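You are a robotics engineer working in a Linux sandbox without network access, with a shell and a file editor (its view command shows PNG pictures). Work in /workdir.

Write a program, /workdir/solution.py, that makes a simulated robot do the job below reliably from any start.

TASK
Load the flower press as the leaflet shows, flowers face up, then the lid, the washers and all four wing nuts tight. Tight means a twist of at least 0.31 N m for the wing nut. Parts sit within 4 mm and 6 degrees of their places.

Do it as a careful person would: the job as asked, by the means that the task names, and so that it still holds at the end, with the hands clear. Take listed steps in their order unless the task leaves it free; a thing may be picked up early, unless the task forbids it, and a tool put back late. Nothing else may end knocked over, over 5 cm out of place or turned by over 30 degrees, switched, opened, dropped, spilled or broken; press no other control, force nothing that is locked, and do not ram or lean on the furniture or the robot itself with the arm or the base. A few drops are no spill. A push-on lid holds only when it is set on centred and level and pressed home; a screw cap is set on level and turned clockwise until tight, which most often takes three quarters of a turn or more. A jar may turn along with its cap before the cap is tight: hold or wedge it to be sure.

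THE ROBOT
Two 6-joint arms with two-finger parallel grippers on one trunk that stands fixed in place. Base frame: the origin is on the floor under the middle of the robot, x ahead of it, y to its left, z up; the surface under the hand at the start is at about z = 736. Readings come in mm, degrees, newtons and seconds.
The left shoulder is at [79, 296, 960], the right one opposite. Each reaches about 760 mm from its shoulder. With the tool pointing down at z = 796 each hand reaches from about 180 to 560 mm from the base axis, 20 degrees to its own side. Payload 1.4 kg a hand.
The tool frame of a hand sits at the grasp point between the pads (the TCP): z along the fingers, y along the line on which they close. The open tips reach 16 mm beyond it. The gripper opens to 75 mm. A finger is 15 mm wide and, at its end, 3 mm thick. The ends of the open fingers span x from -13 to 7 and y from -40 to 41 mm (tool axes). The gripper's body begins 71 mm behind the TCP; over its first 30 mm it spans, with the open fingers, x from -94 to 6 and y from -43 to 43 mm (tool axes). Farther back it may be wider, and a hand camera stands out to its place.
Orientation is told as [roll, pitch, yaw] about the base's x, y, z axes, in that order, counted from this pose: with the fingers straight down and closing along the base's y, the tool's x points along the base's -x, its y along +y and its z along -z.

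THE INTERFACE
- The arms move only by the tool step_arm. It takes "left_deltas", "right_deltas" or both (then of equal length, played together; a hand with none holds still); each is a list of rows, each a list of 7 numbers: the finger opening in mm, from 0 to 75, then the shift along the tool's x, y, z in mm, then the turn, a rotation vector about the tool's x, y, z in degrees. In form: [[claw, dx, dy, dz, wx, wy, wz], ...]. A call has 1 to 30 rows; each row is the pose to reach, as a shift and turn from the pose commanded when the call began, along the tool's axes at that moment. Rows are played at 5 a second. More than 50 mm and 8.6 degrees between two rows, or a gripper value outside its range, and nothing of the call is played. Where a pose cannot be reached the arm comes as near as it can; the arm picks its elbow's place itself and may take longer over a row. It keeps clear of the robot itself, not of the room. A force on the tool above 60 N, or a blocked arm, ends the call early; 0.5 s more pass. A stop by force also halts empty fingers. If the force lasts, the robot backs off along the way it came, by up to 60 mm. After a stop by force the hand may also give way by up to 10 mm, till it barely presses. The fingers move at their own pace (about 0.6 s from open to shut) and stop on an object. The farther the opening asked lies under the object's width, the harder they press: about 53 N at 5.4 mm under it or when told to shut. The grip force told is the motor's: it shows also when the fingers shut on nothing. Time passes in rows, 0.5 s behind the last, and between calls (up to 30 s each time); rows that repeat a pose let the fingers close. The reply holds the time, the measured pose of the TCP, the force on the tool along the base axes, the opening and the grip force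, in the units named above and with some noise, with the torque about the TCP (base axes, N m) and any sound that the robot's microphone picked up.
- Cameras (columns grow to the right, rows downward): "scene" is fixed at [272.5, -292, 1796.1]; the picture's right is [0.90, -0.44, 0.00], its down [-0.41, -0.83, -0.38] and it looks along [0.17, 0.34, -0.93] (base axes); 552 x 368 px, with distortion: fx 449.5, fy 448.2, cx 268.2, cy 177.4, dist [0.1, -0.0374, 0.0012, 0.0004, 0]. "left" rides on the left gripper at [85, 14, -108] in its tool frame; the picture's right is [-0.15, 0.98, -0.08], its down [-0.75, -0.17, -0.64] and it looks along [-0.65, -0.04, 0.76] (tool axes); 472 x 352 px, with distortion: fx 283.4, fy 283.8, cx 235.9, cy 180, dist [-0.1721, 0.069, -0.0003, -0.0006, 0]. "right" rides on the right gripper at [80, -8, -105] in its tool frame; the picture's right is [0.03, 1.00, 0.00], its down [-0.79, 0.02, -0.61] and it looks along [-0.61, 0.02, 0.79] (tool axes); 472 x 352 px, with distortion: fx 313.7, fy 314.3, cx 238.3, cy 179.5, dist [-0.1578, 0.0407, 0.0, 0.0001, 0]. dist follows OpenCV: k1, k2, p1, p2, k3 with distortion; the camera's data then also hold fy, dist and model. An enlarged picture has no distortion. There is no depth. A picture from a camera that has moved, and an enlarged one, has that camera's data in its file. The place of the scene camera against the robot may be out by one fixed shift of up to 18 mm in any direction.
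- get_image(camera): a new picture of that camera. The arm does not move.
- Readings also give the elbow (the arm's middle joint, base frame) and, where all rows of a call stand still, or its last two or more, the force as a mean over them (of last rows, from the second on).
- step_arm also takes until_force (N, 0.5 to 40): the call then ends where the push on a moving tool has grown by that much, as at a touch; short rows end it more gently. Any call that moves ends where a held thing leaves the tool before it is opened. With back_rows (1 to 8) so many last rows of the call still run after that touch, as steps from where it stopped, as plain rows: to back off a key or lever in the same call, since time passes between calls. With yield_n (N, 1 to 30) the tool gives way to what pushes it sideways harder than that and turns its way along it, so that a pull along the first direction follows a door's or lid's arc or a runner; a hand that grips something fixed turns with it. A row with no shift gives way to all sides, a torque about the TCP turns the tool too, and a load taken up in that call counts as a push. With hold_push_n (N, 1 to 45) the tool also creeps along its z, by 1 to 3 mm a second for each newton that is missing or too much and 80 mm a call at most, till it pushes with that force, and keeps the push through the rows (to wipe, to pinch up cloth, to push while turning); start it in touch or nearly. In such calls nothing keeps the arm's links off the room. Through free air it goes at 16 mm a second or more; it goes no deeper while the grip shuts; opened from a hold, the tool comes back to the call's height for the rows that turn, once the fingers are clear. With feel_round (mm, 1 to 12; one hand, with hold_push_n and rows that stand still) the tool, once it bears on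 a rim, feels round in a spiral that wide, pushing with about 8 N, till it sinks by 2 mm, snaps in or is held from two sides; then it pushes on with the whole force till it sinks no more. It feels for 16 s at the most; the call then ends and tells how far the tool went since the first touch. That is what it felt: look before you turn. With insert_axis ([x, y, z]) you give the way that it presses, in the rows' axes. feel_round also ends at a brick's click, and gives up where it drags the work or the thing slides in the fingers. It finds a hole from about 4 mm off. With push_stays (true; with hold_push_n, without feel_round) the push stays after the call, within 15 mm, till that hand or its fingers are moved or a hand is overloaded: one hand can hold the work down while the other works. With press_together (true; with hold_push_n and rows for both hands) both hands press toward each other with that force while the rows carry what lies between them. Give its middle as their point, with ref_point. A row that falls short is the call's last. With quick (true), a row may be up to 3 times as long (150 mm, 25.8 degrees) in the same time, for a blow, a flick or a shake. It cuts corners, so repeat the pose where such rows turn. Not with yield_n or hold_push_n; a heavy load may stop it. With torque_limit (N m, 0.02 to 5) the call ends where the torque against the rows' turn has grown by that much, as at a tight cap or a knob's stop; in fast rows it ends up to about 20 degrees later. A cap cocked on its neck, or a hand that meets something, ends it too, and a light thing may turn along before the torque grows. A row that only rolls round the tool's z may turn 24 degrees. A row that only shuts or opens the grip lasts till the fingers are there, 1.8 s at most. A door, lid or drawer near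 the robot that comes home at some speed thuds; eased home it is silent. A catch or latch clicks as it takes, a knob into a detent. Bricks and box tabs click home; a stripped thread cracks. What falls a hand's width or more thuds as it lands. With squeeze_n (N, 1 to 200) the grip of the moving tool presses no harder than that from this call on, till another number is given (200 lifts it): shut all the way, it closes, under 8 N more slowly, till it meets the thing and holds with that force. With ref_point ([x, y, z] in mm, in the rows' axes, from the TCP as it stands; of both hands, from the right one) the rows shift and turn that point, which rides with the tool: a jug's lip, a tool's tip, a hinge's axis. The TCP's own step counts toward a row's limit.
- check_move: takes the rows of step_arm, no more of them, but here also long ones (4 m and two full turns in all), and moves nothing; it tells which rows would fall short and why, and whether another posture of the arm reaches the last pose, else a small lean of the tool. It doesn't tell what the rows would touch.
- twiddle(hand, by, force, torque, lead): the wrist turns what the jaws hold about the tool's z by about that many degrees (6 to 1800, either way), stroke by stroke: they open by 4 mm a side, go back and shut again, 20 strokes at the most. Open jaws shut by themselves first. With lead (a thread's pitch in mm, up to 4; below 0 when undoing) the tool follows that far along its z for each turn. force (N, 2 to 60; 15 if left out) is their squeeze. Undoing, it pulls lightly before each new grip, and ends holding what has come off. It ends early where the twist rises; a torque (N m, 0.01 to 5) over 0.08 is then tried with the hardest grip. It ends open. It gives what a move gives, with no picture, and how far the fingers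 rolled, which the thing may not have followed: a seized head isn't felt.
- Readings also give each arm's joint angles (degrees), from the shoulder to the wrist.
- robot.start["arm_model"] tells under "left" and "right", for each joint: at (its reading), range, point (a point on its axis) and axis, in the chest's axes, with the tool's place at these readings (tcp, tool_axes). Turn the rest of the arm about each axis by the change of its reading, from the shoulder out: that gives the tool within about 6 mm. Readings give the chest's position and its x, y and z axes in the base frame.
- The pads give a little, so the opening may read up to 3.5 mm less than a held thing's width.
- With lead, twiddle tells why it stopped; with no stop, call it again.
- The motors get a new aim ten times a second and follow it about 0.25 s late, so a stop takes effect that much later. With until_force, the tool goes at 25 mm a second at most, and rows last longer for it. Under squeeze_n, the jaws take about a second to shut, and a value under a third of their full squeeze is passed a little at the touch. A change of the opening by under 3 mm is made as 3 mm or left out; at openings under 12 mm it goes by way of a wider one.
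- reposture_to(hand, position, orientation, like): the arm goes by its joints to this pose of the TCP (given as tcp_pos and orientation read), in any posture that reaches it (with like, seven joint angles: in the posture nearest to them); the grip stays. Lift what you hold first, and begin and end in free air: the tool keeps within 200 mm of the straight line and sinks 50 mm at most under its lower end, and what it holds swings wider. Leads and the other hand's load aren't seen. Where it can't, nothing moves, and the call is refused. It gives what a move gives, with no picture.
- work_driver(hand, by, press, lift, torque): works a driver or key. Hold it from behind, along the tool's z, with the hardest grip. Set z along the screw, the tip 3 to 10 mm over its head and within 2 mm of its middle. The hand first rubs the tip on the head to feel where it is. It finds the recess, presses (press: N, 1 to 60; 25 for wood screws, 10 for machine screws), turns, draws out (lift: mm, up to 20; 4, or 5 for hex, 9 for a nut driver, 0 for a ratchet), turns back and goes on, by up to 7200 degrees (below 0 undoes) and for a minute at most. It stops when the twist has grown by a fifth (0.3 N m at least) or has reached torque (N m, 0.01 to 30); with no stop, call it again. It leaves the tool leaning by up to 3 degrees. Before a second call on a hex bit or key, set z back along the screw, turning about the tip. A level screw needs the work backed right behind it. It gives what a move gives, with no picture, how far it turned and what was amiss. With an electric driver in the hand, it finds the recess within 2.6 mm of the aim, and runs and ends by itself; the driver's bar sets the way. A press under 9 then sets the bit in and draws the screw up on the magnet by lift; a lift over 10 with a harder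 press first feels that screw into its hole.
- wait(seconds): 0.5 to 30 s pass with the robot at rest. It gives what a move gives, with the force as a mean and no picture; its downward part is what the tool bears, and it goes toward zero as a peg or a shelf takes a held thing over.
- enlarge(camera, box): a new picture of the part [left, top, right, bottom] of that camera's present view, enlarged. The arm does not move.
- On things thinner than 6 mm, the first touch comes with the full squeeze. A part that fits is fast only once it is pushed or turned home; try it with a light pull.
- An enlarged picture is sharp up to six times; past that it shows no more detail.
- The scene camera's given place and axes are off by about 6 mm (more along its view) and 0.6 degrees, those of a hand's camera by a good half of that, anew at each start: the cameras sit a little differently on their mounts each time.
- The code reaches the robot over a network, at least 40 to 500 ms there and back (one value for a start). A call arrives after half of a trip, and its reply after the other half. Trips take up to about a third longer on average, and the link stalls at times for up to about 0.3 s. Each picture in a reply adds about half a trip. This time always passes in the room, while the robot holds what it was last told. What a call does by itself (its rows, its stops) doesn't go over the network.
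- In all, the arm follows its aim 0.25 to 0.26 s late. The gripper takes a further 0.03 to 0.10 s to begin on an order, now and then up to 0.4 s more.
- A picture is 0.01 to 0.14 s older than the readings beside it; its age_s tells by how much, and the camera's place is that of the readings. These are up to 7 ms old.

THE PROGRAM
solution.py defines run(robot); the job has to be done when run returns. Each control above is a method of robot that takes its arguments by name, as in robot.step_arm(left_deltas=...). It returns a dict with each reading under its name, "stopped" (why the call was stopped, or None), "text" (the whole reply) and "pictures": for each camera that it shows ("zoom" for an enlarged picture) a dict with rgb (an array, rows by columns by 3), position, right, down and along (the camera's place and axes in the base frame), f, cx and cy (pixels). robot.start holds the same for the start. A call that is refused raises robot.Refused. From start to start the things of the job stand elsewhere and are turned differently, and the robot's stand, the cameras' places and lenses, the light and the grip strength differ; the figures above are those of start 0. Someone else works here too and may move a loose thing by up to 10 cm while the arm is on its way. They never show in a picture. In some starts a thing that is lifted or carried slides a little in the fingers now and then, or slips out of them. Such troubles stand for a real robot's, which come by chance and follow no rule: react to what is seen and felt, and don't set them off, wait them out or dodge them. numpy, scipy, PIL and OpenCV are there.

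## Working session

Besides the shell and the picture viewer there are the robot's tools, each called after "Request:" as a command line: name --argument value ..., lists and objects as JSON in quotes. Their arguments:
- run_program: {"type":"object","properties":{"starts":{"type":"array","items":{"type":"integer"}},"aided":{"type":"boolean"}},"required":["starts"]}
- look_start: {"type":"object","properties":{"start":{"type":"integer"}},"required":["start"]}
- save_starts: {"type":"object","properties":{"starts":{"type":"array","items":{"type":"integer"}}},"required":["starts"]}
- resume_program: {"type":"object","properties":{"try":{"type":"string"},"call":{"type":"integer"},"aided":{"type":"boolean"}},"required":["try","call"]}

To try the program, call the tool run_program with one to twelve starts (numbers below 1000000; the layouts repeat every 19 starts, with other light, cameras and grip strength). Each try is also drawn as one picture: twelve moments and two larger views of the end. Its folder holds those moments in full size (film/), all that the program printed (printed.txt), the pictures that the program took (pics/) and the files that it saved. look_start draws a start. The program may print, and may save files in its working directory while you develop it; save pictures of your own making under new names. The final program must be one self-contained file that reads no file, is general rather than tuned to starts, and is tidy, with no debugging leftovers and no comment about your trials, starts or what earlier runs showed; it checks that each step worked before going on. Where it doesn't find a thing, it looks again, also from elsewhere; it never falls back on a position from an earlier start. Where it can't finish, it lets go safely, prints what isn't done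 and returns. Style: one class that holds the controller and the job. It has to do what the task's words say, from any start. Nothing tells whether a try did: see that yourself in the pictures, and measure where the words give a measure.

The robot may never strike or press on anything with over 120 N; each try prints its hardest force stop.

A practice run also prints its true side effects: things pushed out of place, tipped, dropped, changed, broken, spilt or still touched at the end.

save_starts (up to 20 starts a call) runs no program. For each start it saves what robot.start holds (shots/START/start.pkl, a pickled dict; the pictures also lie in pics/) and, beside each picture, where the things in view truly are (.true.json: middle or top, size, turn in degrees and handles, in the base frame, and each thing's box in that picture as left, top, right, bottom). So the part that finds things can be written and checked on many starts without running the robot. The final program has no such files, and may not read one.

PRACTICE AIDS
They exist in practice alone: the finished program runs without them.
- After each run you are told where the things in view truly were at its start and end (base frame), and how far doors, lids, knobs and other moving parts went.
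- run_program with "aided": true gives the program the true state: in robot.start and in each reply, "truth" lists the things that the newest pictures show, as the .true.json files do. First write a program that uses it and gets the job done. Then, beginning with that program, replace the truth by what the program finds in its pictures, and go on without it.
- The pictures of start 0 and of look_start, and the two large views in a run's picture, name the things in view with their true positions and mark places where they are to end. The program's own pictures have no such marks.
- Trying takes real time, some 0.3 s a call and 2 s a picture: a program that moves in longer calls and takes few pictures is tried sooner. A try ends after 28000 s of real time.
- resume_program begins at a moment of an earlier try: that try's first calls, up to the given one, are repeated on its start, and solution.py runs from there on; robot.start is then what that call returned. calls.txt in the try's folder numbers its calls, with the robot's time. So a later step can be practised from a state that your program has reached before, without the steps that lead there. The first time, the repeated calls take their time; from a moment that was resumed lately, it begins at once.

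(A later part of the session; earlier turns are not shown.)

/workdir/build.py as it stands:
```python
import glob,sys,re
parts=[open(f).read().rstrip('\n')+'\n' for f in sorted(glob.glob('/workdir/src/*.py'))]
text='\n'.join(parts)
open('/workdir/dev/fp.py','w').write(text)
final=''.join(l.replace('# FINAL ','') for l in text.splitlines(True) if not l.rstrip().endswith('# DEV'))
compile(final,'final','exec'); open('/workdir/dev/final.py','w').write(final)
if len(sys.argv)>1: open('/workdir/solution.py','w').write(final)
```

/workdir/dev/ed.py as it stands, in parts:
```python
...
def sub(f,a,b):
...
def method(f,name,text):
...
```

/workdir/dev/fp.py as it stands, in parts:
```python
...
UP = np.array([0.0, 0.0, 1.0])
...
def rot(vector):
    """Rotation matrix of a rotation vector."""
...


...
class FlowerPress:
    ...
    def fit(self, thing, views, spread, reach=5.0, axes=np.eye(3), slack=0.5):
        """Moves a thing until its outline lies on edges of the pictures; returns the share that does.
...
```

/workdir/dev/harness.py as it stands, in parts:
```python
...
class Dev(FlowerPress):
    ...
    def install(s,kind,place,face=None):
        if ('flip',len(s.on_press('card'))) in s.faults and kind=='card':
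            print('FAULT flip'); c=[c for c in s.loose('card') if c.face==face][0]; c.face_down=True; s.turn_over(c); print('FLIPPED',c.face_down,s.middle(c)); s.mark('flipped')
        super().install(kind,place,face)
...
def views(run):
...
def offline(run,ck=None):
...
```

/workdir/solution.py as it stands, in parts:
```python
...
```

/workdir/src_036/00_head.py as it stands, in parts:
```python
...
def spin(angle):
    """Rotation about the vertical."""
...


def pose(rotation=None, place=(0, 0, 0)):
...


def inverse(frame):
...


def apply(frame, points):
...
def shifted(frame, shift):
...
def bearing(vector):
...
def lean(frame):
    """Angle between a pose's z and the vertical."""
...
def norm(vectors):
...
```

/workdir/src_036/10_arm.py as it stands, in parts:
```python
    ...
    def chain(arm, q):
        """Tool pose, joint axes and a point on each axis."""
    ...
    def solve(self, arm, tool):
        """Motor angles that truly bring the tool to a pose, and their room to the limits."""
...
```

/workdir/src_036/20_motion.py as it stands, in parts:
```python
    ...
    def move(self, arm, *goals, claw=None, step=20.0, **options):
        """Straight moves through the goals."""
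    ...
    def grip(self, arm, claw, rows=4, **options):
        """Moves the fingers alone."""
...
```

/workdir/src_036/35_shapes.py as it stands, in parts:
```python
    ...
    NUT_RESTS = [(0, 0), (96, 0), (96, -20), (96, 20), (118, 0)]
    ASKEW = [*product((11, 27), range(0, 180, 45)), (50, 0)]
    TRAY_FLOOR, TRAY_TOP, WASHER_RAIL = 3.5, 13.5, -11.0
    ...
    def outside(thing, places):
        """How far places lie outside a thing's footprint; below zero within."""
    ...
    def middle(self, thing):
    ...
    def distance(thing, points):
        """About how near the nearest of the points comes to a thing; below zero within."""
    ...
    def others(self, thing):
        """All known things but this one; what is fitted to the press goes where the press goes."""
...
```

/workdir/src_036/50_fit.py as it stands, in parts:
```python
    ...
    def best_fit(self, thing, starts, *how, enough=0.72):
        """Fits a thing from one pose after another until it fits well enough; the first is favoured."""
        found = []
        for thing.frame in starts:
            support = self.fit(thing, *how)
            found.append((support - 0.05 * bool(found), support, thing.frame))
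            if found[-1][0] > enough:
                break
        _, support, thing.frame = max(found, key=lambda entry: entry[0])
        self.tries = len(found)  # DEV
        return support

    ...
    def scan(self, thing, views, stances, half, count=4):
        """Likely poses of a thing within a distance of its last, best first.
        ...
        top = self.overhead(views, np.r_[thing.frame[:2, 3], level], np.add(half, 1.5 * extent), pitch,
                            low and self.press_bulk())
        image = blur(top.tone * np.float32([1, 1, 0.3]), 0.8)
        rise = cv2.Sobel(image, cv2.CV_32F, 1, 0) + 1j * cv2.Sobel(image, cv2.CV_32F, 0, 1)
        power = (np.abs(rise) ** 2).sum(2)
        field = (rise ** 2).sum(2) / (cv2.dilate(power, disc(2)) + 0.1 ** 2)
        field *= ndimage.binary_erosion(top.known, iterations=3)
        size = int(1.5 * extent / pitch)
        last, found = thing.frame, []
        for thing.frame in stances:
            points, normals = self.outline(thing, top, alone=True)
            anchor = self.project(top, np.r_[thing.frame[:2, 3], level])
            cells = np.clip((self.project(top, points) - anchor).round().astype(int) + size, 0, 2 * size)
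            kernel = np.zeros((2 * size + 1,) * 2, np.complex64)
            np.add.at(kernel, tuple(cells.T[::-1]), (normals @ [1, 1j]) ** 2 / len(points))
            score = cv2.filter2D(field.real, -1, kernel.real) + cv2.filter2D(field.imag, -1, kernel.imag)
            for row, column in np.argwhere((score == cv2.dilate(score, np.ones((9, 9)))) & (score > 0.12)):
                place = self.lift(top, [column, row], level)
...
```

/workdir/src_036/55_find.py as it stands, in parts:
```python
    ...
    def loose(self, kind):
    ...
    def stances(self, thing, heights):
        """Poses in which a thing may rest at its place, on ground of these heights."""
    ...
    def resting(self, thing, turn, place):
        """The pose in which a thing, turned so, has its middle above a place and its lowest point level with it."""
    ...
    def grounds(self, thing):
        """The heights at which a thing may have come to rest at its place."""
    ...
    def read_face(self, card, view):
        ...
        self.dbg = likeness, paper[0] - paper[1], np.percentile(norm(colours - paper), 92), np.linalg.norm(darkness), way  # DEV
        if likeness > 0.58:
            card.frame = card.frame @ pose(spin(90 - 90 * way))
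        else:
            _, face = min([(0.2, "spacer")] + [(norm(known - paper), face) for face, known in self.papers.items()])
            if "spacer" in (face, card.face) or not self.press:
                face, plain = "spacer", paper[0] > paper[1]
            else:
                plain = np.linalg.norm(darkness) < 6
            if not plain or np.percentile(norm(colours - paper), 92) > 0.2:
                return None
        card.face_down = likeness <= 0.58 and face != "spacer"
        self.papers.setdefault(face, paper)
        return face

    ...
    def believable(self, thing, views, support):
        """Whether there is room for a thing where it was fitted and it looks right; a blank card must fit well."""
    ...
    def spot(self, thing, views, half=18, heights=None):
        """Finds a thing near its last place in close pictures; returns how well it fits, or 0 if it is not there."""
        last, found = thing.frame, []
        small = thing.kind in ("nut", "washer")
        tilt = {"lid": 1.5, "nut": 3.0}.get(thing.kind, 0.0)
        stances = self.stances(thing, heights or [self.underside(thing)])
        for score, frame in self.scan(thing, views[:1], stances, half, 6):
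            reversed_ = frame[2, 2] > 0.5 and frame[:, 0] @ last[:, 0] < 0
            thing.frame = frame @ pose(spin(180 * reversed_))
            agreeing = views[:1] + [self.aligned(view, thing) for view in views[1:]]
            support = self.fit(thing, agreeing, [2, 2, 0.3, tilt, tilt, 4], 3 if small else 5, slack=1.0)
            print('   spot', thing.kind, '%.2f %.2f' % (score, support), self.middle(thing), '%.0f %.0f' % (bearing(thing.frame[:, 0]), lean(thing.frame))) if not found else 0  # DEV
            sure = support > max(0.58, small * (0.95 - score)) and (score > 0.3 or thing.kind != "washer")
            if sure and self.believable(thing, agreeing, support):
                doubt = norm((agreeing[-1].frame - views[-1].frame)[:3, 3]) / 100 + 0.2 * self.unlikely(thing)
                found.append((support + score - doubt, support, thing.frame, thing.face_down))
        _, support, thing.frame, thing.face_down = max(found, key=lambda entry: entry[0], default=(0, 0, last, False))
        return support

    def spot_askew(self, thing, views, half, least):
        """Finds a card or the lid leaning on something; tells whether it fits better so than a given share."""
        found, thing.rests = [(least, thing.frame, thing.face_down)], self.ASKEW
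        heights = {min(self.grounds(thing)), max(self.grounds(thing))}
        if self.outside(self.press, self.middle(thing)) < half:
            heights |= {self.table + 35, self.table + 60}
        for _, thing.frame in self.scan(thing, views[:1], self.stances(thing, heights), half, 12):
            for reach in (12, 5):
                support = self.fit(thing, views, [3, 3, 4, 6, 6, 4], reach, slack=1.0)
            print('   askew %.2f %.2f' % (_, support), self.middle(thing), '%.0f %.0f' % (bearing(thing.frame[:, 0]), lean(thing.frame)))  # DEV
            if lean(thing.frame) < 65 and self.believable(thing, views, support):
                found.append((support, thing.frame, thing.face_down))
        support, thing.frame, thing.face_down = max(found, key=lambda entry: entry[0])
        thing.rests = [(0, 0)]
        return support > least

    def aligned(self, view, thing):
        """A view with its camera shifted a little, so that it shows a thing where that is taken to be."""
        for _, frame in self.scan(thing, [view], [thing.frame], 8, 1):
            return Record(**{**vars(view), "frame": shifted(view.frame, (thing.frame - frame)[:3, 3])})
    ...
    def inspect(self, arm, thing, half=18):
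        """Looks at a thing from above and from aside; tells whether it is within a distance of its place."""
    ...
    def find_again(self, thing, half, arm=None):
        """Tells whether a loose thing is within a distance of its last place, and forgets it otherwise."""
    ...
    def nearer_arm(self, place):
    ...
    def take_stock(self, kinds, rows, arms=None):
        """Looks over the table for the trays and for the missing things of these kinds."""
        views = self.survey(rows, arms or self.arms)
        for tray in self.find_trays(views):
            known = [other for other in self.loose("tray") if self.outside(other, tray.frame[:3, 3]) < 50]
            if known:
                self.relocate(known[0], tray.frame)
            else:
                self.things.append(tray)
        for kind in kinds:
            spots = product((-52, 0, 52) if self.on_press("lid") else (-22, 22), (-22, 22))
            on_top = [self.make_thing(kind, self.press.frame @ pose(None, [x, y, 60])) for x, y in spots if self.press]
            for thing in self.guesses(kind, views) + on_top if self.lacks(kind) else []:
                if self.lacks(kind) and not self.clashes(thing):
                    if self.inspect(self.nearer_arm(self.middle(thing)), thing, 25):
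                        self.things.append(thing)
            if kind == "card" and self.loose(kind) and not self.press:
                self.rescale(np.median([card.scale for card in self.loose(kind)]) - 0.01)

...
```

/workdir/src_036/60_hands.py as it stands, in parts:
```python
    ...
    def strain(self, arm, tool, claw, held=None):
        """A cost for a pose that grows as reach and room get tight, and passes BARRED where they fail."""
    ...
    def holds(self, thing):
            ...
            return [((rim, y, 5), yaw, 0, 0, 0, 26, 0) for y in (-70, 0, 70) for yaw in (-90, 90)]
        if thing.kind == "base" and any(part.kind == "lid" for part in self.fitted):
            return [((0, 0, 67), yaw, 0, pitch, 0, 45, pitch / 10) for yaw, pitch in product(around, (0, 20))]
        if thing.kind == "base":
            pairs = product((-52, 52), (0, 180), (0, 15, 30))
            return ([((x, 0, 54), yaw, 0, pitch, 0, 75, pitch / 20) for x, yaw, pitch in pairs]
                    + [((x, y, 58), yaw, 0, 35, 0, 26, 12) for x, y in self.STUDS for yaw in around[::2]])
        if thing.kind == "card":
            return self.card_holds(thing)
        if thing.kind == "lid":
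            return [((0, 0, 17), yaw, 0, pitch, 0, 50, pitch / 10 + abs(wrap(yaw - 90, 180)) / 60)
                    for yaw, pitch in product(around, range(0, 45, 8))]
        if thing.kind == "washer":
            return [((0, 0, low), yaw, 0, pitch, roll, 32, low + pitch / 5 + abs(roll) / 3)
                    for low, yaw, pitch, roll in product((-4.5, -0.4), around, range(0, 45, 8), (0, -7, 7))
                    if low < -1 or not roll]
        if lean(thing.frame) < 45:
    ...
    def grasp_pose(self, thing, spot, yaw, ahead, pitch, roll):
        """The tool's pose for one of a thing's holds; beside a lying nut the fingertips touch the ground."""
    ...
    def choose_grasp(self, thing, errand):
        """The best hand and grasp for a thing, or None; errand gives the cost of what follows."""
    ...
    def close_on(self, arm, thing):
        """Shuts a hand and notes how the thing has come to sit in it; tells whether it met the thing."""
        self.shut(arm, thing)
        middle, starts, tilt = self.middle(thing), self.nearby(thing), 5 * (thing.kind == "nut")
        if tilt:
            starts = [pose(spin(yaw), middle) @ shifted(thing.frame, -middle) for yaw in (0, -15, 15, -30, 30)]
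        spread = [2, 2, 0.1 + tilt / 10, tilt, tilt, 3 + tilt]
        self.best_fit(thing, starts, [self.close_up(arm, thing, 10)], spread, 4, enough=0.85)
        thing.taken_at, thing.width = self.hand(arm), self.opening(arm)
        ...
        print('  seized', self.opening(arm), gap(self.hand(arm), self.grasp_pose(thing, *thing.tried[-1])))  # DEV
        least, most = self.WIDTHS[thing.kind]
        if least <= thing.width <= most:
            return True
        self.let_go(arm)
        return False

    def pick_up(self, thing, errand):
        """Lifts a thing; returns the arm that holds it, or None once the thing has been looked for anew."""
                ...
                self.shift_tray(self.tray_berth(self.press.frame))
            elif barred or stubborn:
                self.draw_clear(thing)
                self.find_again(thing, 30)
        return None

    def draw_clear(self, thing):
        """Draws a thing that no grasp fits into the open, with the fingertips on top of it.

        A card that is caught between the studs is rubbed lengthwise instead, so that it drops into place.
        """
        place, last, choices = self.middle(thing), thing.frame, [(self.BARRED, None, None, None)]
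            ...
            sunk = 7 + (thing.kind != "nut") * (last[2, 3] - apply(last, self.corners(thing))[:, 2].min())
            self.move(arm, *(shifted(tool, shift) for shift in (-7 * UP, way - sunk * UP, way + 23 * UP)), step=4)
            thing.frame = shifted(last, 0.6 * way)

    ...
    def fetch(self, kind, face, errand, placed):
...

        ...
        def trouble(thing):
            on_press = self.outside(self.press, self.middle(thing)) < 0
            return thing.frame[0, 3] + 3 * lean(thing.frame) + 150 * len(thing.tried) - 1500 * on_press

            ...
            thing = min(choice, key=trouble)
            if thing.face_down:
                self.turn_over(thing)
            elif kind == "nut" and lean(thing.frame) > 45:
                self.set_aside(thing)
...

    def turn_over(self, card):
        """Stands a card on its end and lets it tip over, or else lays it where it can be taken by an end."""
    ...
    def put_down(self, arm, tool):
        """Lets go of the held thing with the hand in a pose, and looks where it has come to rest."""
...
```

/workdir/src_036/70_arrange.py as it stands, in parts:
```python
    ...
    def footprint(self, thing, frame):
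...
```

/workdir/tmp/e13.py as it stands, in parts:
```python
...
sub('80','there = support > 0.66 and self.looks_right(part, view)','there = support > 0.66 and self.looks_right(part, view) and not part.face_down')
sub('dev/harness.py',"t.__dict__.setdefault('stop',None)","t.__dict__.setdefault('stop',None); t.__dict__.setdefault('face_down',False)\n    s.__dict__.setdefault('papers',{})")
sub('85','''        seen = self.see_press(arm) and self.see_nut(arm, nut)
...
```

View /workdir/tmp/s.png

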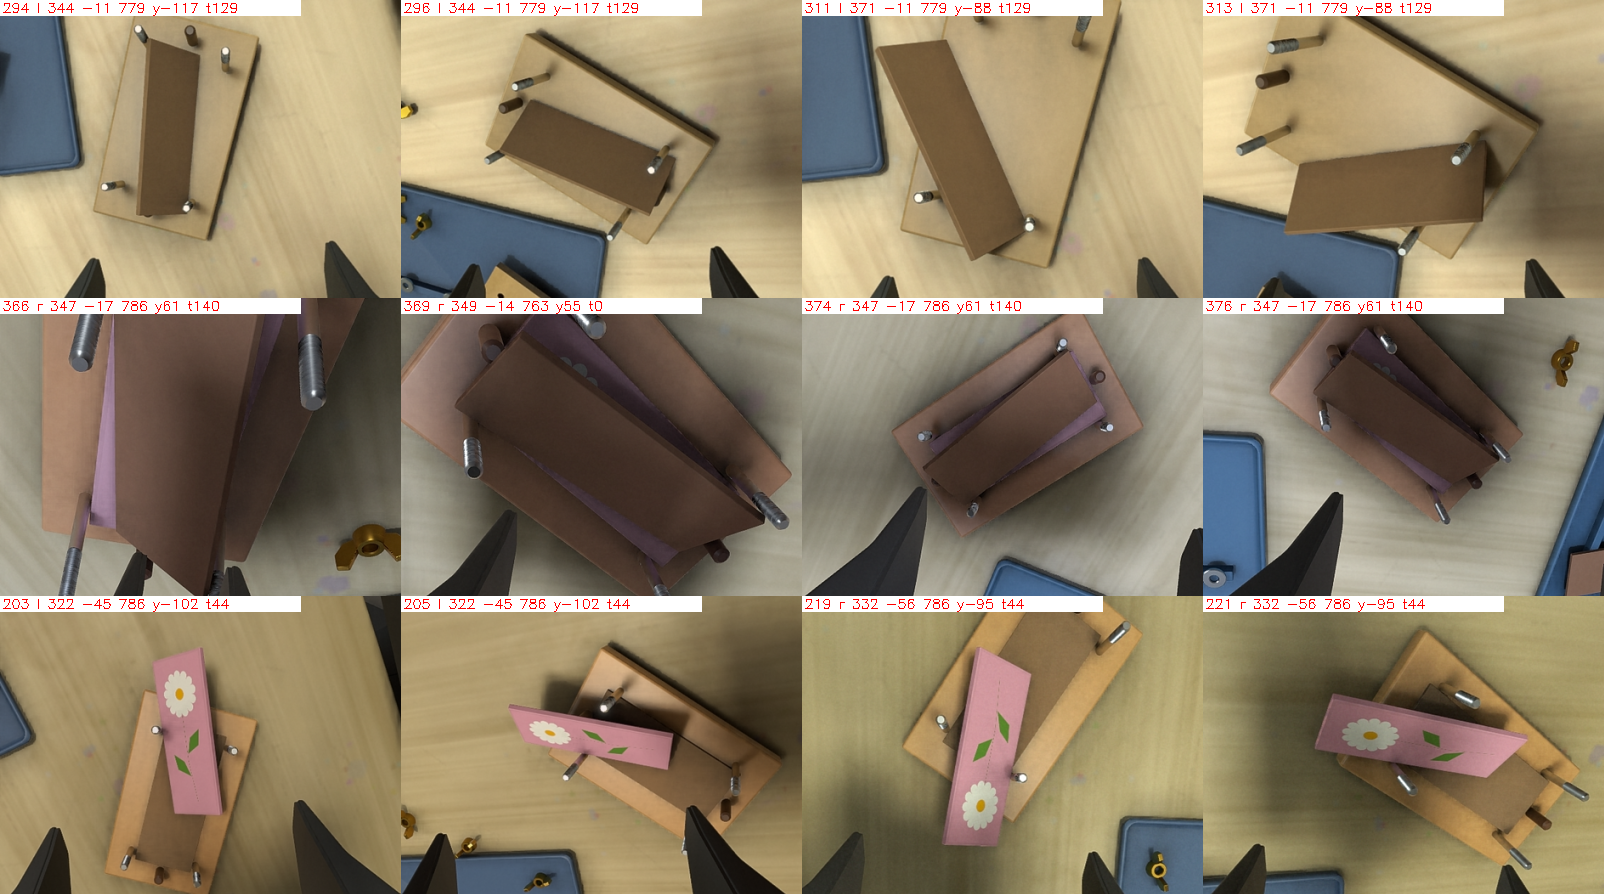

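```bash
cd /workdir; cat > tmp/i2.py <<'E'
import sys,re,time,io,contextlib; sys.path.insert(0,'/workdir/dev'); sys.path.insert(0,'/workdir/tmp')
from harness import *
run,ck,face,ns,at='036_start44',337,'spacer',(374,376),(345,-8,830)
V=views(run); s=offline(run,ck); c=[c for c in s.loose('card') if c.face==face][0]
print(s.press.frame[:3,3],bearing(s.press.frame[:,0]),s.table)
c.frame=pose(s.press.frame,at); vs=iter([V[n] for n in ns]); s.peer=lambda *a:True; s.close_up=lambda *a:next(vs)
t=time.time(); ok=s.inspect(s.left,c,50)
print(run,ok,s.middle(c),bearing(c.frame[:,0]),lean(c.frame),c.askew,c.face_down,time.time()-t)
for sg in (1,-1):
    c.frame=s.resting(c,spin(63)@rot([sg*40,0,0]),np.array([344,-9,769.]))
    for r in (12,5): sup=s.fit(c,[V[n] for n in ns],[3,3,4,6,6,4],r,slack=1.)
    print(sup,s.middle(c),bearing(c.frame[:,0]),lean(c.frame),s.believable(c,[V[n] for n in ns],sup))
E
python3 tmp/i2.py; cat src/20_motion.py
```

```text
[343.02 -10.33 742.77] 55.285445759756264 742.8949761142717
   spot card 0.50 0.80 [343.1  -10.95 770.63] 55 0
   spot card 0.48 0.78 [353.67   4.75 770.65] 55 0
   spot card 0.42 0.58 [370.53  -6.45 770.71] 56 0
   spot card 0.38 0.58 [316.44 -11.77 770.64] 56 0
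   spot card 0.37 0.54 [360.21 -21.46 770.72] 56 0
   spot card 0.37 0.56 [324.51   0.69 770.67] 56 0
   spot card 0.50 0.80 [344.63  -8.47 770.63] 56 0
   spot card 0.46 0.71 [331.92 -27.5  770.63] 55 0
   spot card 0.37 0.57 [364.69  20.33 770.62] 56 0
   spot card 0.37 0.56 [348.01 -38.69 770.66] 56 0
   spot card 0.36 0.77 [352.05   0.68 770.65] 55 0
   spot card 0.36 0.63 [351.2  -15.04 770.57] 62 0
   askew 0.53 0.75 [343.11  -9.51 780.81] -125 22
   askew 0.51 0.79 [343.75 -10.32 769.63] -125 3
   askew 0.50 0.65 [351.45   2.79 783.98] 56 22
   askew 0.50 0.83 [344.96  -7.96 773.61] 57 22
   askew 0.50 0.76 [354.1    4.71 768.04] -125 3
   askew 0.49 0.77 [353.81   4.32 768.45] 55 3
   askew 0.48 0.76 [354.58   5.23 767.53] -125 4
   askew 0.48 0.79 [343.78  -9.77 773.09] 56 5
   askew 0.48 0.76 [353.94   4.53 768.44] 55 3
   askew 0.47 0.75 [342.95  -9.63 782.  ] 55 23
   askew 0.47 0.69 [340.25 -11.71 793.66] -125 28
   askew 0.46 0.82 [344.46  -9.26 769.08] -125 0
036_start44 True [351.2  -15.04 770.57] 61.75893431938326 0.0 False False 21.39670705795288
0.9066724861373455 [342.57 -12.29 786.09] 61.879617499783045 40.666981124289606 True
0.6042457142012149 [341.07 -12.95 793.79] 61.878335264421125 41.592218378275966 True
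    # ------------------------------------------------------------------ motion

    def call(self, control, **arguments):
        """Uses one of the robot's controls and takes in its readings."""
        reply = getattr(self.robot, control)(**arguments)
        if "left_tcp_pos" in reply:
            self.now = reply
            for arm in self.arms:
                self.follow(arm, self.read_joints(arm))
        return reply

    def follow(self, arm, q):
        """Tracks on which side of its gear play each link lies."""
        arm.play = np.clip(arm.play - (q - arm.q), -self.PLAY, self.PLAY)
        arm.q = q

    @staticmethod
    def row(arm, claw, tool):
        return [claw, *gap(inverse(arm.aim) @ tool, np.eye(4)).tolist()]

    def send(self, arm, aims, claws=None, **options):
        """Plays joint aims as rows of step_arm; tells whether all were played."""
        claws = np.clip(np.atleast_1d(arm.claw if claws is None else claws), 0, 75)
        rows = [(arm.claw, arm.aim)]
        for claw, q in zip(np.pad(claws, (0, len(aims)), "edge"), aims):
            last = rows[-1][1]
            step = gap(self.chain(arm, np.clip(q, *(arm.range + [0.3, -0.3]).T))[0], last)
            count = int(max(norm(step[:3]) / 140, norm(step[3:]) / 24)) + 1
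            rows += [(float(claw), nudged(last, step * k / count)) for k in range(1, count + 1)]
            if norm(step[:3]) > 49 or norm(step[3:]) > 8.4:
                options["quick"] = True
        for first in range(1, len(rows), 30):
            batch = rows[first:first + 30]
            deltas = [self.row(arm, claw, tool) for claw, tool in batch]
            arm.claw, arm.aim = batch[-1]
            if not self.play(**{arm.name + "_deltas": deltas}, **options):
                return False
        return True

    def play(self, **arguments):
        """Calls step_arm and tells whether it went through; if not, the arms are aimed at where they are."""
        reply = self.call("step_arm", **arguments)
        astray = [arm for arm in self.arms
                  if reply["stopped"] or (" short" in reply["text"] and arm.name + "_deltas" in arguments)]
        for arm in astray:
            arm.aim = self.read_pose(arm)
        for arm in astray:
            self.anchor(arm)
        return not astray

    def track(self, arm, path, claw=None, dwell=2, **options):
        """Follows a path of motor angles, with each aim leading by that joint's friction."""
        path = np.vstack([arm.q, path])
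        pace = np.diff(path, axis=0)
        way = np.clip(pace / 0.08, -1, 1)
        way = np.vstack([way[:1] * 0.9, np.clip(way[:-1] + way[1:], -1, 1), way[-1:]])
        bands = [self.friction(arm, q) for q in path]
        aims = [q + middle + width * sense for q, (width, middle), sense in zip(path, bands, way)]
        aims += aims[-1:] * dwell + [path[-1] + bands[-1][1]]
        play = arm.play
        if not self.send(arm, aims, claw, **options):
            return False
        gone = np.cumsum(np.abs(pace) + 1e-6, axis=0)
        driven = path[1:] + (arm.q - path[-1]) * gone / gone[-1]
        arm.q, arm.play = path[0], play
        for q in driven:
            self.follow(arm, q)
        return True

    def line(self, arm, start, goal, step):
        """Link angles along a straight move, by at most so many mm a row."""
        change = gap(goal, start)
        count = int(max(norm(change[:3]) / step, norm(change[3:]) / min(step / 2.5, 20)) + 0.999)
        return [self.solve(arm, nudged(start, change * k / count))[0] for k in range(1, count + 1)]

    @staticmethod
    def arc(start, goal, pace=1.0):
        """Motor angles along a move that is straight in the joints and eases in and out."""
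        count = int(np.ceil(max(*np.abs(goal - start) / [5, 5, 6, 8, 8, 13] / pace, 1)))
        share = np.arange(1, count + 1) / count
        return list(start + np.outer(share - 0.07 * np.sin(2 * np.pi * share), goal - start))

    def drive(self, arm, path, claw=None, **options):
        """Takes the links along a path, with the motors ahead by their gears' play."""
        lead, motors = -arm.play, []
        for before, q in zip([arm.q + arm.play] + path, path):
            lead = np.clip(lead + 4 * (q - before), -self.PLAY, self.PLAY)
            motors.append(q + lead)
        return self.track(arm, motors or [arm.q], claw, **options)

    def move(self, arm, *goals, claw=None, step=20.0, **options):
        """Straight moves through the goals."""
        legs = zip([self.hand(arm), *goals], goals)
        return self.drive(arm, [q for leg in legs for q in self.line(arm, *leg, step)], claw, **options)

    def swing(self, arm, goal, claw=None):
        return self.drive(arm, self.arc(arm.q, self.solve(arm, goal)[0]), claw)

    def raised(self, arm, tool):
        """The pose lifted clear of all things and kept within reach; what is held is carried low."""
        points = apply(tool, self.hand_points(self.opening(arm), arm.held))
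        floor = np.full(len(points), self.table + (35 if arm.held else 100))
        for other in self.others(arm.held):
            top = apply(other.frame, self.corners(other))[:, 2].max()
            floor = np.maximum(floor, top + 14 - np.maximum(self.outside(other, points) - 40, 0))
        tool = shifted(tool, UP * max(0.0, (floor - points[:, 2]).max()))
        while self.solve(arm, tool)[0][2] < 12:
            tool = shifted(tool, 5 * unit((arm.shoulder - tool[:3, 3]) * [1, 1, 0]))
        return tool

    def travel(self, arm, goal, claw=None):
        """Brings a hand to a pose once the other has made room."""
        if not self.other(arm).parked:
            self.park(self.other(arm))
        return self.cross(arm, goal, claw)

    def cross(self, arm, goal, claw=None):
        """Goes up, across everything on the table and down to a pose."""
        arm.parked = False
        start, end = self.raised(arm, self.hand(arm)), self.raised(arm, goal)
        path = self.line(arm, self.hand(arm), start, 15)
        claws = None if claw is None else [arm.claw] * len(path) + [claw]
        for q in self.arc(self.solve(arm, start)[0], self.solve(arm, end)[0], 0.6 if arm.held else 1.0):
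            tool = arm.foot @ self.chain(arm, q + self.sag(arm, q) + arm.offset)[0]
            path.append(self.solve(arm, self.raised(arm, tool))[0])
        return self.drive(arm, path + self.line(arm, end, goal, 15), claws)

    def park(self, arm):
        place = [230, arm.side * 330, self.table] if arm.held else [250, arm.side * 430, 960]
        goal = self.aimed(place)
        if arm.held:
            goal = self.raised(arm, pose(spin(-bearing(-self.hand(arm)[:, 0])) @ self.hand(arm)[:3, :3], place))
        arm.parked = self.cross(arm, goal)

    def other(self, arm):
        return self.right if arm is self.left else self.left

    def anchor(self, arm):
        """Commands the pose in which the hand is, so that its aim is known exactly."""
        here = self.read_pose(arm)
        with suppress(self.robot.Refused):
            self.call("reposture_to", hand=arm.name, like=self.now[arm.name + "_joint angles"],
                      position=self.now[arm.name + "_tcp_pos"], orientation=self.now[arm.name + "_orientation"])
            arm.aim = here

    def settle(self, arm, goal, point=(0, 0, 0), within=(0.4, 0.4, 0.6), angle=(1.0, 1.0, 0.6), tries=10):
        """Inches a point of the tool to its goal by short kicks that just overcome stiction."""
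        offset = pose(None, point)
        scale = np.r_[np.broadcast_to(within, 3), np.broadcast_to(angle, 3)]
        for attempt in range(tries + 1):
            error = gap(goal @ offset, self.hand(arm) @ offset) / scale
            if np.abs(error).max() < 1 or attempt == tries:
                return np.abs(error).max() < 1
            tool, axes, points = self.chain(arm, arm.q)
            slope = self.jacobian(axes, points, apply(tool, point)) / scale[:, None]
            wanted = self.fewest_joints(slope, error)
            sense = np.sign(wanted)
            wanted = wanted + np.abs(sense) * arm.play + sense * self.PLAY
            if np.abs(wanted).max() > 1.2:
                self.track(arm, [arm.q + wanted])
                continue
            width, middle = self.friction(arm, arm.q)
            which = (np.arange(6), (sense > 0).astype(int))
            before, rest = arm.q, arm.q + middle + wanted / 2
            kick = sense * (width * arm.kick[which] + 1.5 * np.abs(wanted))
            self.send(arm, [before + middle, before + middle + kick, rest])
            went = (arm.q - before) * sense
            short = np.abs(wanted) - went
            change = np.where(went < 0.05, np.maximum(short, 0.15), short) * np.abs(sense)
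            arm.kick[which] = np.clip(arm.kick[which] + 0.9 * change / width, 1.0, 3.6)

    @staticmethod
    def fewest_joints(slope, error):
        """A joint step that removes most of an error while it stirs few and light joints."""
        cost = 0.03 + (0.07 * norm(slope.T)) ** 2
        best = (np.inf, None)
        for used in list(product((0, 1), repeat=6))[1:]:
            part = slope * used
            step = np.linalg.solve(part.T @ part + 0.2 * np.eye(6), part.T @ error)
            best = min(best, (norm(part @ step - error) ** 2 + cost @ used, step), key=lambda pair: pair[0])
        return best[1]

    def grip(self, arm, claw, rows=4, **options):
        """Moves the fingers alone."""
        width, middle = self.friction(arm, arm.q)
        rest = np.clip(self.joints_for(arm, arm.aim)[0], *(arm.q + middle + np.outer((-0.5, 0.5), width)))
        self.send(arm, [rest] * rows, claw, **options)
        return self.opening(arm)
```

```bash
cd /workdir; grep -n -A8 'def aimed' src/10_arm.py; cat dev/ed.py; cat src/70_arrange.py
```

```text
126:    def aimed(place, yaw=0.0, pitch=0.0, roll=0.0, point=(0, 0, 0)):
127-        """Tool pose with its given point at a place; pitch leans the fingers away from the camera."""
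128-        turn = spin(yaw) @ rot([0, -pitch, 0]) @ rot([roll, 0, 0]) @ DOWN
129-        return pose(turn, np.asarray(place, float) - turn @ point)
import os; os.chdir('/workdir')
def sub(f,a,b):
    import glob
    f=glob.glob(f'src/{f}*.py')[0] if not f.endswith('.py') else f
    t=open(f).read(); assert a in t,(f,a); open(f,'w').write(t.replace(a,b))
def method(f,name,text):
    "replace method by text"
    import glob,re
    f=glob.glob(f'src/{f}*.py')[0]; t=open(f).read()
    m=re.search(r'(    @\w+\n)*    def %s\('%name,t); e=re.search(r'\n\n    (def|@|# --)',t[m.end():])
    open(f,'w').write(t[:m.start()]+(text.strip('\n')+'\n\n' if text else '')+(t[m.end()+e.start()+2:] if e else ''))
    # ------------------------------------------------------------------ bringing the work within reach

    def footprint(self, thing, frame):
        half = np.abs(self.corners(thing)).max(0)
        steps = np.linspace(-1, 1, 13)
        return apply(frame, np.array([*product(steps, (-1, 1), [0]), *product((-1, 1), steps, [0])]) * half)

    def route(self, thing, goal):
        """Poses by which a thing slides to a goal, as clear of the other large things as may be."""
        fixed = [other for other in self.others(thing) if other.kind in ("tray", "base", "lid", "card")
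                 and self.outside(thing, self.middle(other)) > 0]
        whole, routes = gap(goal, thing.frame), []
        for share, aside, turn in product((0.3, 0.6, 0.9), range(-90, 91, 15), (0, 0.3, 0.7)):
            via = nudged(thing.frame, whole * np.repeat([share, turn], 3) + [0, aside, 0, 0, 0, 0])
            poses = [nudged(start, gap(end, start) * k / 8)
                     for start, end in ((thing.frame, via), (via, goal)) for k in range(1, 9)]
            prints = np.array([self.footprint(thing, frame) for frame in poses])
            room = np.min([np.full(16, 25)] + [self.outside(other, prints).min(1) for other in fixed], axis=0)
            routes.append((np.exp(-room / 6).sum() + abs(aside) / 100, poses))
        return min(routes, key=lambda pair: pair[0])[1]

    def drag(self, thing, goal):
        """Clears the way, then slides a thing toward a goal for as far as one grasp allows."""
        def reached(arm, grip):
            return [*(self.solve(arm, frame @ inverse(grip))[1] > 3 for frame in route), False].index(False)

        def in_way(nut):
            room = [self.outside(ghost, self.middle(nut)) for ghost in (thing, *swept[1:])]
            cramped = room[-1] < 45 + lean(nut.frame) / 2 and None not in nut.tried
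            return room[0] > 0 and (min(room[1:]) < 32 or cramped)

        route = self.route(thing, goal)
        swept = [Record(parts=thing.parts, scale=thing.scale, frame=frame) for frame in route]
        for _ in range(10):
            for nut in sorted(filter(in_way, self.loose("nut")), key=lambda nut: len(nut.tried))[:1]:
                self.set_aside(nut, swept)
        grasp = self.choose_grasp(thing, lambda arm, _, grip: len(route) - reached(arm, grip))
        thing.tried.append(grasp and grasp.hold)
        if grasp and self.seize(thing, grasp):
            arm = grasp.arm
            steps = route[:max(1, reached(arm, thing.grip))]
            level = [shifted(frame, UP * (thing.frame - frame)[2, 3]) for frame in steps]
            tools = [frame @ inverse(thing.grip) for frame in level]
            self.move(arm, *tools, step=8)
            for _ in range(3):
                short = gap(tools[-1], self.hand(arm))[:2]
                print('  dragged', gap(tools[-1], self.hand(arm)))  # DEV
                if norm(short) > 8 and self.opening(arm) > thing.width / 2:
                    arm.load[:2] += np.clip(0.15 * short, -5, 5)
                    self.move(arm, tools[-1], step=8)
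            arm.load = np.zeros(6)
            self.relocate(thing, self.hand(arm) @ thing.grip)
            self.let_go(arm)
            thing.tried = []

    def relocate(self, thing, frame):
        """Notes that a thing has slid to a new pose, with all that lies on it."""
        frame = pose(spin(bearing(frame[:, 0])), np.r_[frame[:2, 3], thing.frame[2, 3]])
        for other in self.others(thing):
            if other.kind not in ("tray", "base") and self.outside(thing, self.middle(other)) < 0:
                other.frame = frame @ inverse(thing.frame) @ other.frame
        thing.frame = frame

    def room_at(self, site):
        """How far the press would stand from the tray of parts and from a loose lid."""
        fixed = [thing for thing in self.things if thing.kind in ("tray", "lid") and thing is not self.card_tray]
        return min(self.outside(thing, self.footprint(self.press, site)).min() for thing in fixed)

    def loading_site(self):
        """A pose of the press in which both hands can set parts on it."""
        choices = []
        for x, y, yaw in product(range(310, 350, 5), range(-60, 130, 10), (45, 55, 62)):
            site = pose(spin(yaw), [x, y, self.table])
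            cost = 2 * abs(x - 340) + abs(y + 10) + 2 * abs(yaw - 55)
            choices.append((cost + 8 * max(22 - self.room_at(site), 0), site))
        return min(choices, key=lambda pair: pair[0])[1]

    def turning_site(self):
        """A pose of the press in which each hand can turn two nuts while the other one braces."""
        shoulders = np.where(self.STUDS[:, :1] > 0, self.left.shoulder[:2], self.right.shoulder[:2])
        choices = []
        for x, y, yaw in product(range(330, 375, 5), range(-40, 90, 10), range(100, 120, 5)):
            site, studs = pose(spin(yaw), [x, y, self.table]), self.STUDS @ spin(yaw)[:2, :2].T + [x, y]
            faults = [297 - studs[:, 0].min(), norm(studs - shoulders).max() - 460, y - 7 * (yaw - 98)]
            cost = abs(x - 355) + abs(y) / 2 + 2 * abs(yaw - 115) + 20 * np.maximum(faults, 0).sum()
            choices.append((cost + 4 * max(12 - self.room_at(site), 0), site))
        return min(choices, key=lambda pair: pair[0])[1]

    def tray_berth(self, site):
        """The nearest pose of the card tray in which all cards are in reach and the press has room."""
        tray = self.card_tray
        cards = np.array([card.frame[:3, 3] for card in self.loose("card") if self.outside(tray, card.frame[:3, 3]) < 0]
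                         + [tray.frame[:3, 3]])
        choices = []
        for x, y in product(range(-260, 1, 10), range(-150, 200, 10)):
            frame = shifted(tray.frame, [x, y, 0])
            edge = self.footprint(tray, frame)
            faults = [norm((cards + [x, y, 0] - self.left.shoulder)[:, :2]).max() - 490,
                      125 - norm(edge - site[:3, 3]).min(), 190 - edge[:, 0].min(), frame[1, 3] - 410,
                      5 * (20 - self.outside(self.press, edge).min())]
            choices.append((np.hypot(x, y) + 20 * np.maximum(faults, 0).sum(), frame))
        return min(choices, key=lambda pair: pair[0])[1]

    def shift_tray(self, goal):
        """Slides the card tray toward a pose, for as long as that brings it nearer."""
        tray, before = self.card_tray, np.inf
        for attempt in range(4):
            off = norm(self.footprint(tray, goal) - self.footprint(tray, tray.frame)).max()
            if off < 25 or (attempt > 1 and off > before - 8):
                return
            before = off
            self.drag(tray, goal)
            self.take_stock([], [tray.frame[0, 3] - 30], [self.left])

    def shift_press(self, site, placed):
        """Slides the press toward a site, with either end first, until it is placed well enough."""
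        for _ in range(7):
            if placed():
                return
            self.drag(self.press, site @ pose(spin(180 * (site[:, 0] @ self.press.frame[:, 0] < 0))))
            self.find_press()
        raise RuntimeError("the press could not be slid within reach")

    def find_press(self):
        """Finds the press again, with a hand that is free."""
        arm = self.nearer_arm(self.press.frame[:3, 3])
        arm = self.other(arm) if arm.held else arm
        if not any(self.inspect(arm, self.press, half) for half in (40, 130, 200)):
            raise RuntimeError("the press is no longer to be found")

    def measure_press(self):
        """Gets the kit's size and the press's height from pictures all around."""
        views = []
        for arm in self.arms:
            for yaw, slant in ((90, 0), (0, 30), (45, 42), (135, 18)):
                self.peer(arm, self.middle(self.press), 230, yaw, slant)
                views.append(self.close_up(arm, self.press))
        for reach in (5, 2):
            support = self.fit(self.press, views, [2, 2, 1.5, 0, 0, 2, 0.02], reach)
        print('measure', support, self.scale, self.press.scale, self.press.frame[:3, 3] - self.table * UP)  # DEV
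        if support < 0.7:
            self.press.scale, self.press.frame[2, 3] = self.scale, self.table
            self.find_press()
        self.rescale(self.press.scale)
        return support >= 0.7
```

```bash
cd /workdir; cat > tmp/p1.py <<'E'
import sys; sys.path.insert(0,'/workdir/dev')
from ed import *
sub('55','''                plain = np.linalg.norm(darkness) < 6
''','''                plain = card.face_down or np.linalg.norm(darkness) < 6
''')
sub('55','''        last, found = thing.frame, []
        small =''','''        last, found = thing.frame, [(-np.inf, 0, thing.frame, thing.face_down)]
        small =''')
sub('55','''max(found, key=lambda entry: entry[0], default=(0, 0, last, False))''','''max(found, key=lambda entry: entry[0])''')
method('55','spot_askew','''
    def spot_askew(self, thing, views, half, least):
        """Finds a card or the lid leaning on something; tells whether it fits better so than a given share."""
        found, likely = [(least, thing.frame, thing.face_down)], []
        heights = {min(self.grounds(thing)), max(self.grounds(thing))}
        if self.outside(self.press, self.middle(thing)) < half:
            heights |= {self.table + 35, self.table + 60}
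        for thing.rests, count in self.ASKEW:
            likely += self.scan(thing, views[:1], self.stances(thing, heights), half, count)
        for _, thing.frame in likely:
            for reach in (12, 5):
                support = self.fit(thing, views, [3, 3, 4, 6, 6, 4], reach, slack=1.0)
            print('   askew %.2f %.2f' % (_, support), self.middle(thing), '%.0f %.0f' % (bearing(thing.frame[:, 0]), lean(thing.frame)))  # DEV
            if lean(thing.frame) < 65 and self.believable(thing, views, support):
                found.append((support, thing.frame, thing.face_down))
        support, thing.frame, thing.face_down = max(found, key=lambda entry: entry[0])
        thing.rests = [(0, 0)]
        return support > least
''')
sub('35','''ASKEW = [*product((11, 27), range(0, 180, 45)), (50, 0)]''','''ASKEW = [(list(product((11, 27), range(0, 180, 45))), 10), ([(40, 0), (50, 0)], 8)]''')
sub('55','''                    if self.inspect(self.nearer_arm(self.middle(thing)), thing, 25):
                        self.things.append(thing)
''','''                    there = self.inspect(self.nearer_arm(self.middle(thing)), thing, 25)
                    if there and all(norm(self.middle(other) - self.middle(thing)) > 10 for other in self.loose(kind)):
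                        self.things.append(thing)
''')
method('60','card_holds','''
    @staticmethod
    def on_edge(thing):
        """Whether a thing is a card that stands on one of its long edges."""
        return thing.kind == "card" and thing.askew and abs(thing.frame[2, 1]) > 0.55

    def card_holds(self, card):
        """A card is taken across its width, by an end to turn it over; one on edge may be pinched by its faces."""
        raised, side = card.frame[2, 3] > self.table + 17, np.sign(card.frame[2, 1])
        holds = [((x, 0, low), yaw, 0, pitch, 0, 68, low + pitch / 3 - 25)
                 for (x, yaw), low, pitch in product(((48, 0), (-48, 180)), (-4.5, -0.4), (-16, -24, -32))
                 if card.face_down and not raised]
        holds += [((0, y * side, 2), yaw, ahead, 0, (yaw - 90) * side, 20, y / 2 + abs(ahead) / 5 - 10)
                  for y, yaw, ahead in product((16, 21), (0, 180), (0, -15, 15, -30, 30)) if self.on_edge(card)]
        if card.askew:
            ways = product((-4.5, -0.4), (0, 180), (-13, 0, -26), (5, -10, 20), (68, 60))
            return holds + [((0, 0, low), yaw, ahead, pitch, 0, claw, low + abs(ahead + 13) / 5 + abs(pitch - 5) / 3)
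                            for low, yaw, ahead, pitch, claw in ways]
        ways = product((1,) if raised else (-4.5, -2, -0.4), (0, 180), (5, -10, 20), (0, -3, 3))
        return holds + [((0, 0, low), yaw, -13, pitch, roll, 68, low + abs(roll) + abs(pitch - 5))
                        for low, yaw, pitch, roll in ways if low < -1 or not roll]
''')
sub('60','''        least, most = self.WIDTHS[thing.kind]
''','''        by_faces = thing.kind == "card" and abs(thing.grip[1, 2]) > 0.7
        least, most = (1.3, 5) if by_faces else self.WIDTHS[thing.kind]
''')
sub('60','''            elif barred or stubborn:
                self.draw_clear(thing)
                self.find_again(thing, 30)
''','''            elif barred or stubborn:
                before = self.middle(thing)
                self.draw_clear(thing)
                if self.find_again(thing, 30) and norm(self.middle(thing) - before) > 8:
                    thing.tried = [None]
''')
sub('60','''        """Draws a thing that no grasp fits into the open, with the fingertips on top of it.

        A card that is caught between the studs is rubbed lengthwise instead, so that it drops into place.
        """''','''        """Draws a thing that no grasp fits into the open, with the fingertips on top of it.

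        A card that is caught on a dowel is rubbed lengthwise instead, so that it drops into place.
        """''')
sub('60','''            self.move(arm, *(shifted(tool, shift) for shift in (-7 * UP, way - sunk * UP, way + 23 * UP)), step=4)
''','''            way = way * (1 if thing.kind in ("nut", "washer") else 1.4)
            self.move(arm, *(shifted(tool, shift) for shift in (-7 * UP, way - sunk * UP, way + 23 * UP)), step=4)
''')
sub('60','''self.outside(self.press, self.middle(thing)) < 0
            return thing''','''self.outside(self.press, self.middle(thing)) < 60 * thing.askew
            return thing''')
sub('60','''            if thing.face_down:
                self.turn_over(thing)
''','''            if thing.face_down or self.on_edge(thing):
                self.lay_face_up(thing)
''')
method('60','turn_over','''
    def lay_face_up(self, card):
        """Lets a card tip face up onto a free spot, or else lays it where it can be taken by an end."""
        def feasible(face_down, flat, tool):
            wrist = self.chain(arm, self.solve(arm, tool)[0])[2][3:5]
            wrist = np.vstack([wrist, np.linspace(wrist[1], apply(tool, [-44, 0, -130]), 4)])
            if self.strain(arm, tool, card.width + 14, card) > 8 or self.distance(self.press, wrist) < 65:
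                return False
            card.frame, card.askew, card.face_down = flat, False, face_down
            then = self.choose_grasp(card, lambda *_: 0)
            return then and (not face_down or then.hold[0][0])

        arm = self.pick_up(card, lambda arm, *_: 5 * (arm is self.right))
        if not arm:
            return
        card.tried, choices = [], []
        end, side = np.sign(inverse(card.grip)[:2, 3])
        ways = [([0, -112 * end, 0], [37 * end, 0, rise], False) for rise in (3, 20, 40) if card.face_down]
        ways.append(([0, 0, 0], [0, 0, 1], card.face_down))
        if card.width < 10:
            over = 1 if card.face_down else -1
            ways = [([side * (90 + 30 * over), 0, 0], [0, 13 * side * over, 2], False)]
        for x, y, yaw in product(range(260, 600, 25), range(-200, 450, 25), range(0, 360, 20)):
            flat = pose(spin(yaw), [x, y, self.table])
            edge = self.footprint(card, flat)
            room = min(edge[:, 0].min() - 210, *(self.outside(other, edge).min() for other in self.others(card)))
            stretch = norm((flat[:3, 3] - arm.shoulder)[:2])
            for turn, offset, face_down in ways if room > 8 else ():
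                stance = self.resting(card, spin(yaw) @ rot(turn), apply(flat, offset))
                cost = 40 * face_down + offset[2] / 4 + max(stretch - 440 + 110 * face_down, 0) / 6 - min(room, 40) / 3
                choices.append((cost + 8 * (x < 300 and abs(y) < 120), face_down, flat, stance @ inverse(card.grip)))
        choices.sort(key=lambda choice: choice[0])
        self.put_down(arm, next((choice[3] for choice in choices if feasible(*choice[1:])), card.taken_at))
''')
sub('dev/harness.py','s.turn_over(c)','s.lay_face_up(c)')
E
python3 tmp/p1.py; python3 build.py; cat > tmp/i3.py <<'E'
import sys,re,time,io,contextlib; sys.path.insert(0,'/workdir/dev'); sys.path.insert(0,'/workdir/tmp')
from harness import *
for run,ck,face,ns,at in (('036_start44',337,'spacer',(374,376),(345,-8,830)),('036_start40',271,'spacer',(294,296),(345,0,830)),('036_start46',183,'daisy',(203,205),(321,-52,830))):
    V=views(run); s=offline(run,ck); c=[c for c in s.loose('card') if c.face==face][0]
    c.frame=pose(s.press.frame,at); vs=iter([V[n] for n in ns]); s.peer=lambda *a:True; s.close_up=lambda *a:next(vs)
    t=time.time()
    with contextlib.redirect_stdout(io.StringIO()): ok=s.inspect(s.left,c,50)
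    print(run,ok,s.middle(c),bearing(c.frame[:,0]),lean(c.frame),c.askew,c.face_down,time.time()-t)
    g=s.choose_grasp(c,lambda *a:0)
    if g:
        tool=s.grasp_pose(c,*g.hold); c.grip=inverse(tool)@c.frame; c.width=3; c.taken_at=tool; print(c.grip, s.solve(g.arm,tool))
        s.pick_up=lambda *a:g.arm; out=[]; s.put_down=lambda a,t:out.append((t@c.grip,s.solve(a,t)))
        t=time.time()
        with contextlib.redirect_stdout(io.StringIO()): s.lay_face_up(c)
        print(out,time.time()-t)
E
python3 tmp/i3.py
```

```text
036_start44 True [342.55 -12.31 786.09] 61.880901712283354 40.66987948180294 True False 23.613293886184692
grasp card [342.55 -12.31 786.09] ('right', [(0, np.float64(16.0), 2), 0, 0, 0, np.float64(-90.0)], 20, '4.6')
[[-1.    0.    0.    0.5 ]
 [ 0.   -0.   -1.    1.91]
 [ 0.   -1.   -0.   25.26]
 [ 0.    0.    0.    1.  ]] (array([ 66.01,  51.59,  84.4 ,  47.77, 139.89,   1.59]), np.float64(4.350401715503817))
[(array([[   0.5 ,    0.43,   -0.75,  275.18],
       [  -0.87,    0.25,   -0.43, -155.67],
       [  -0.  ,    0.87,    0.5 ,  765.54],
       [   0.  ,    0.  ,    0.  ,    1.  ]]), (array([ 25.74,  42.4 , 100.2 ,  67.73,  92.81,  81.26]), np.float64(20.271410311885617)))] 3.3843870162963867
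036_start40 True [345.54  -0.43 779.28] -114.97640614091914 51.6099332083799 True False 20.77935218811035
grasp card [345.54  -0.43 779.28] None
036_start46 True [321.19 -53.36 787.33] -103.44824810489322 44.230744320765105 True False 21.570509433746338
grasp card [321.19 -53.36 787.33] None
```

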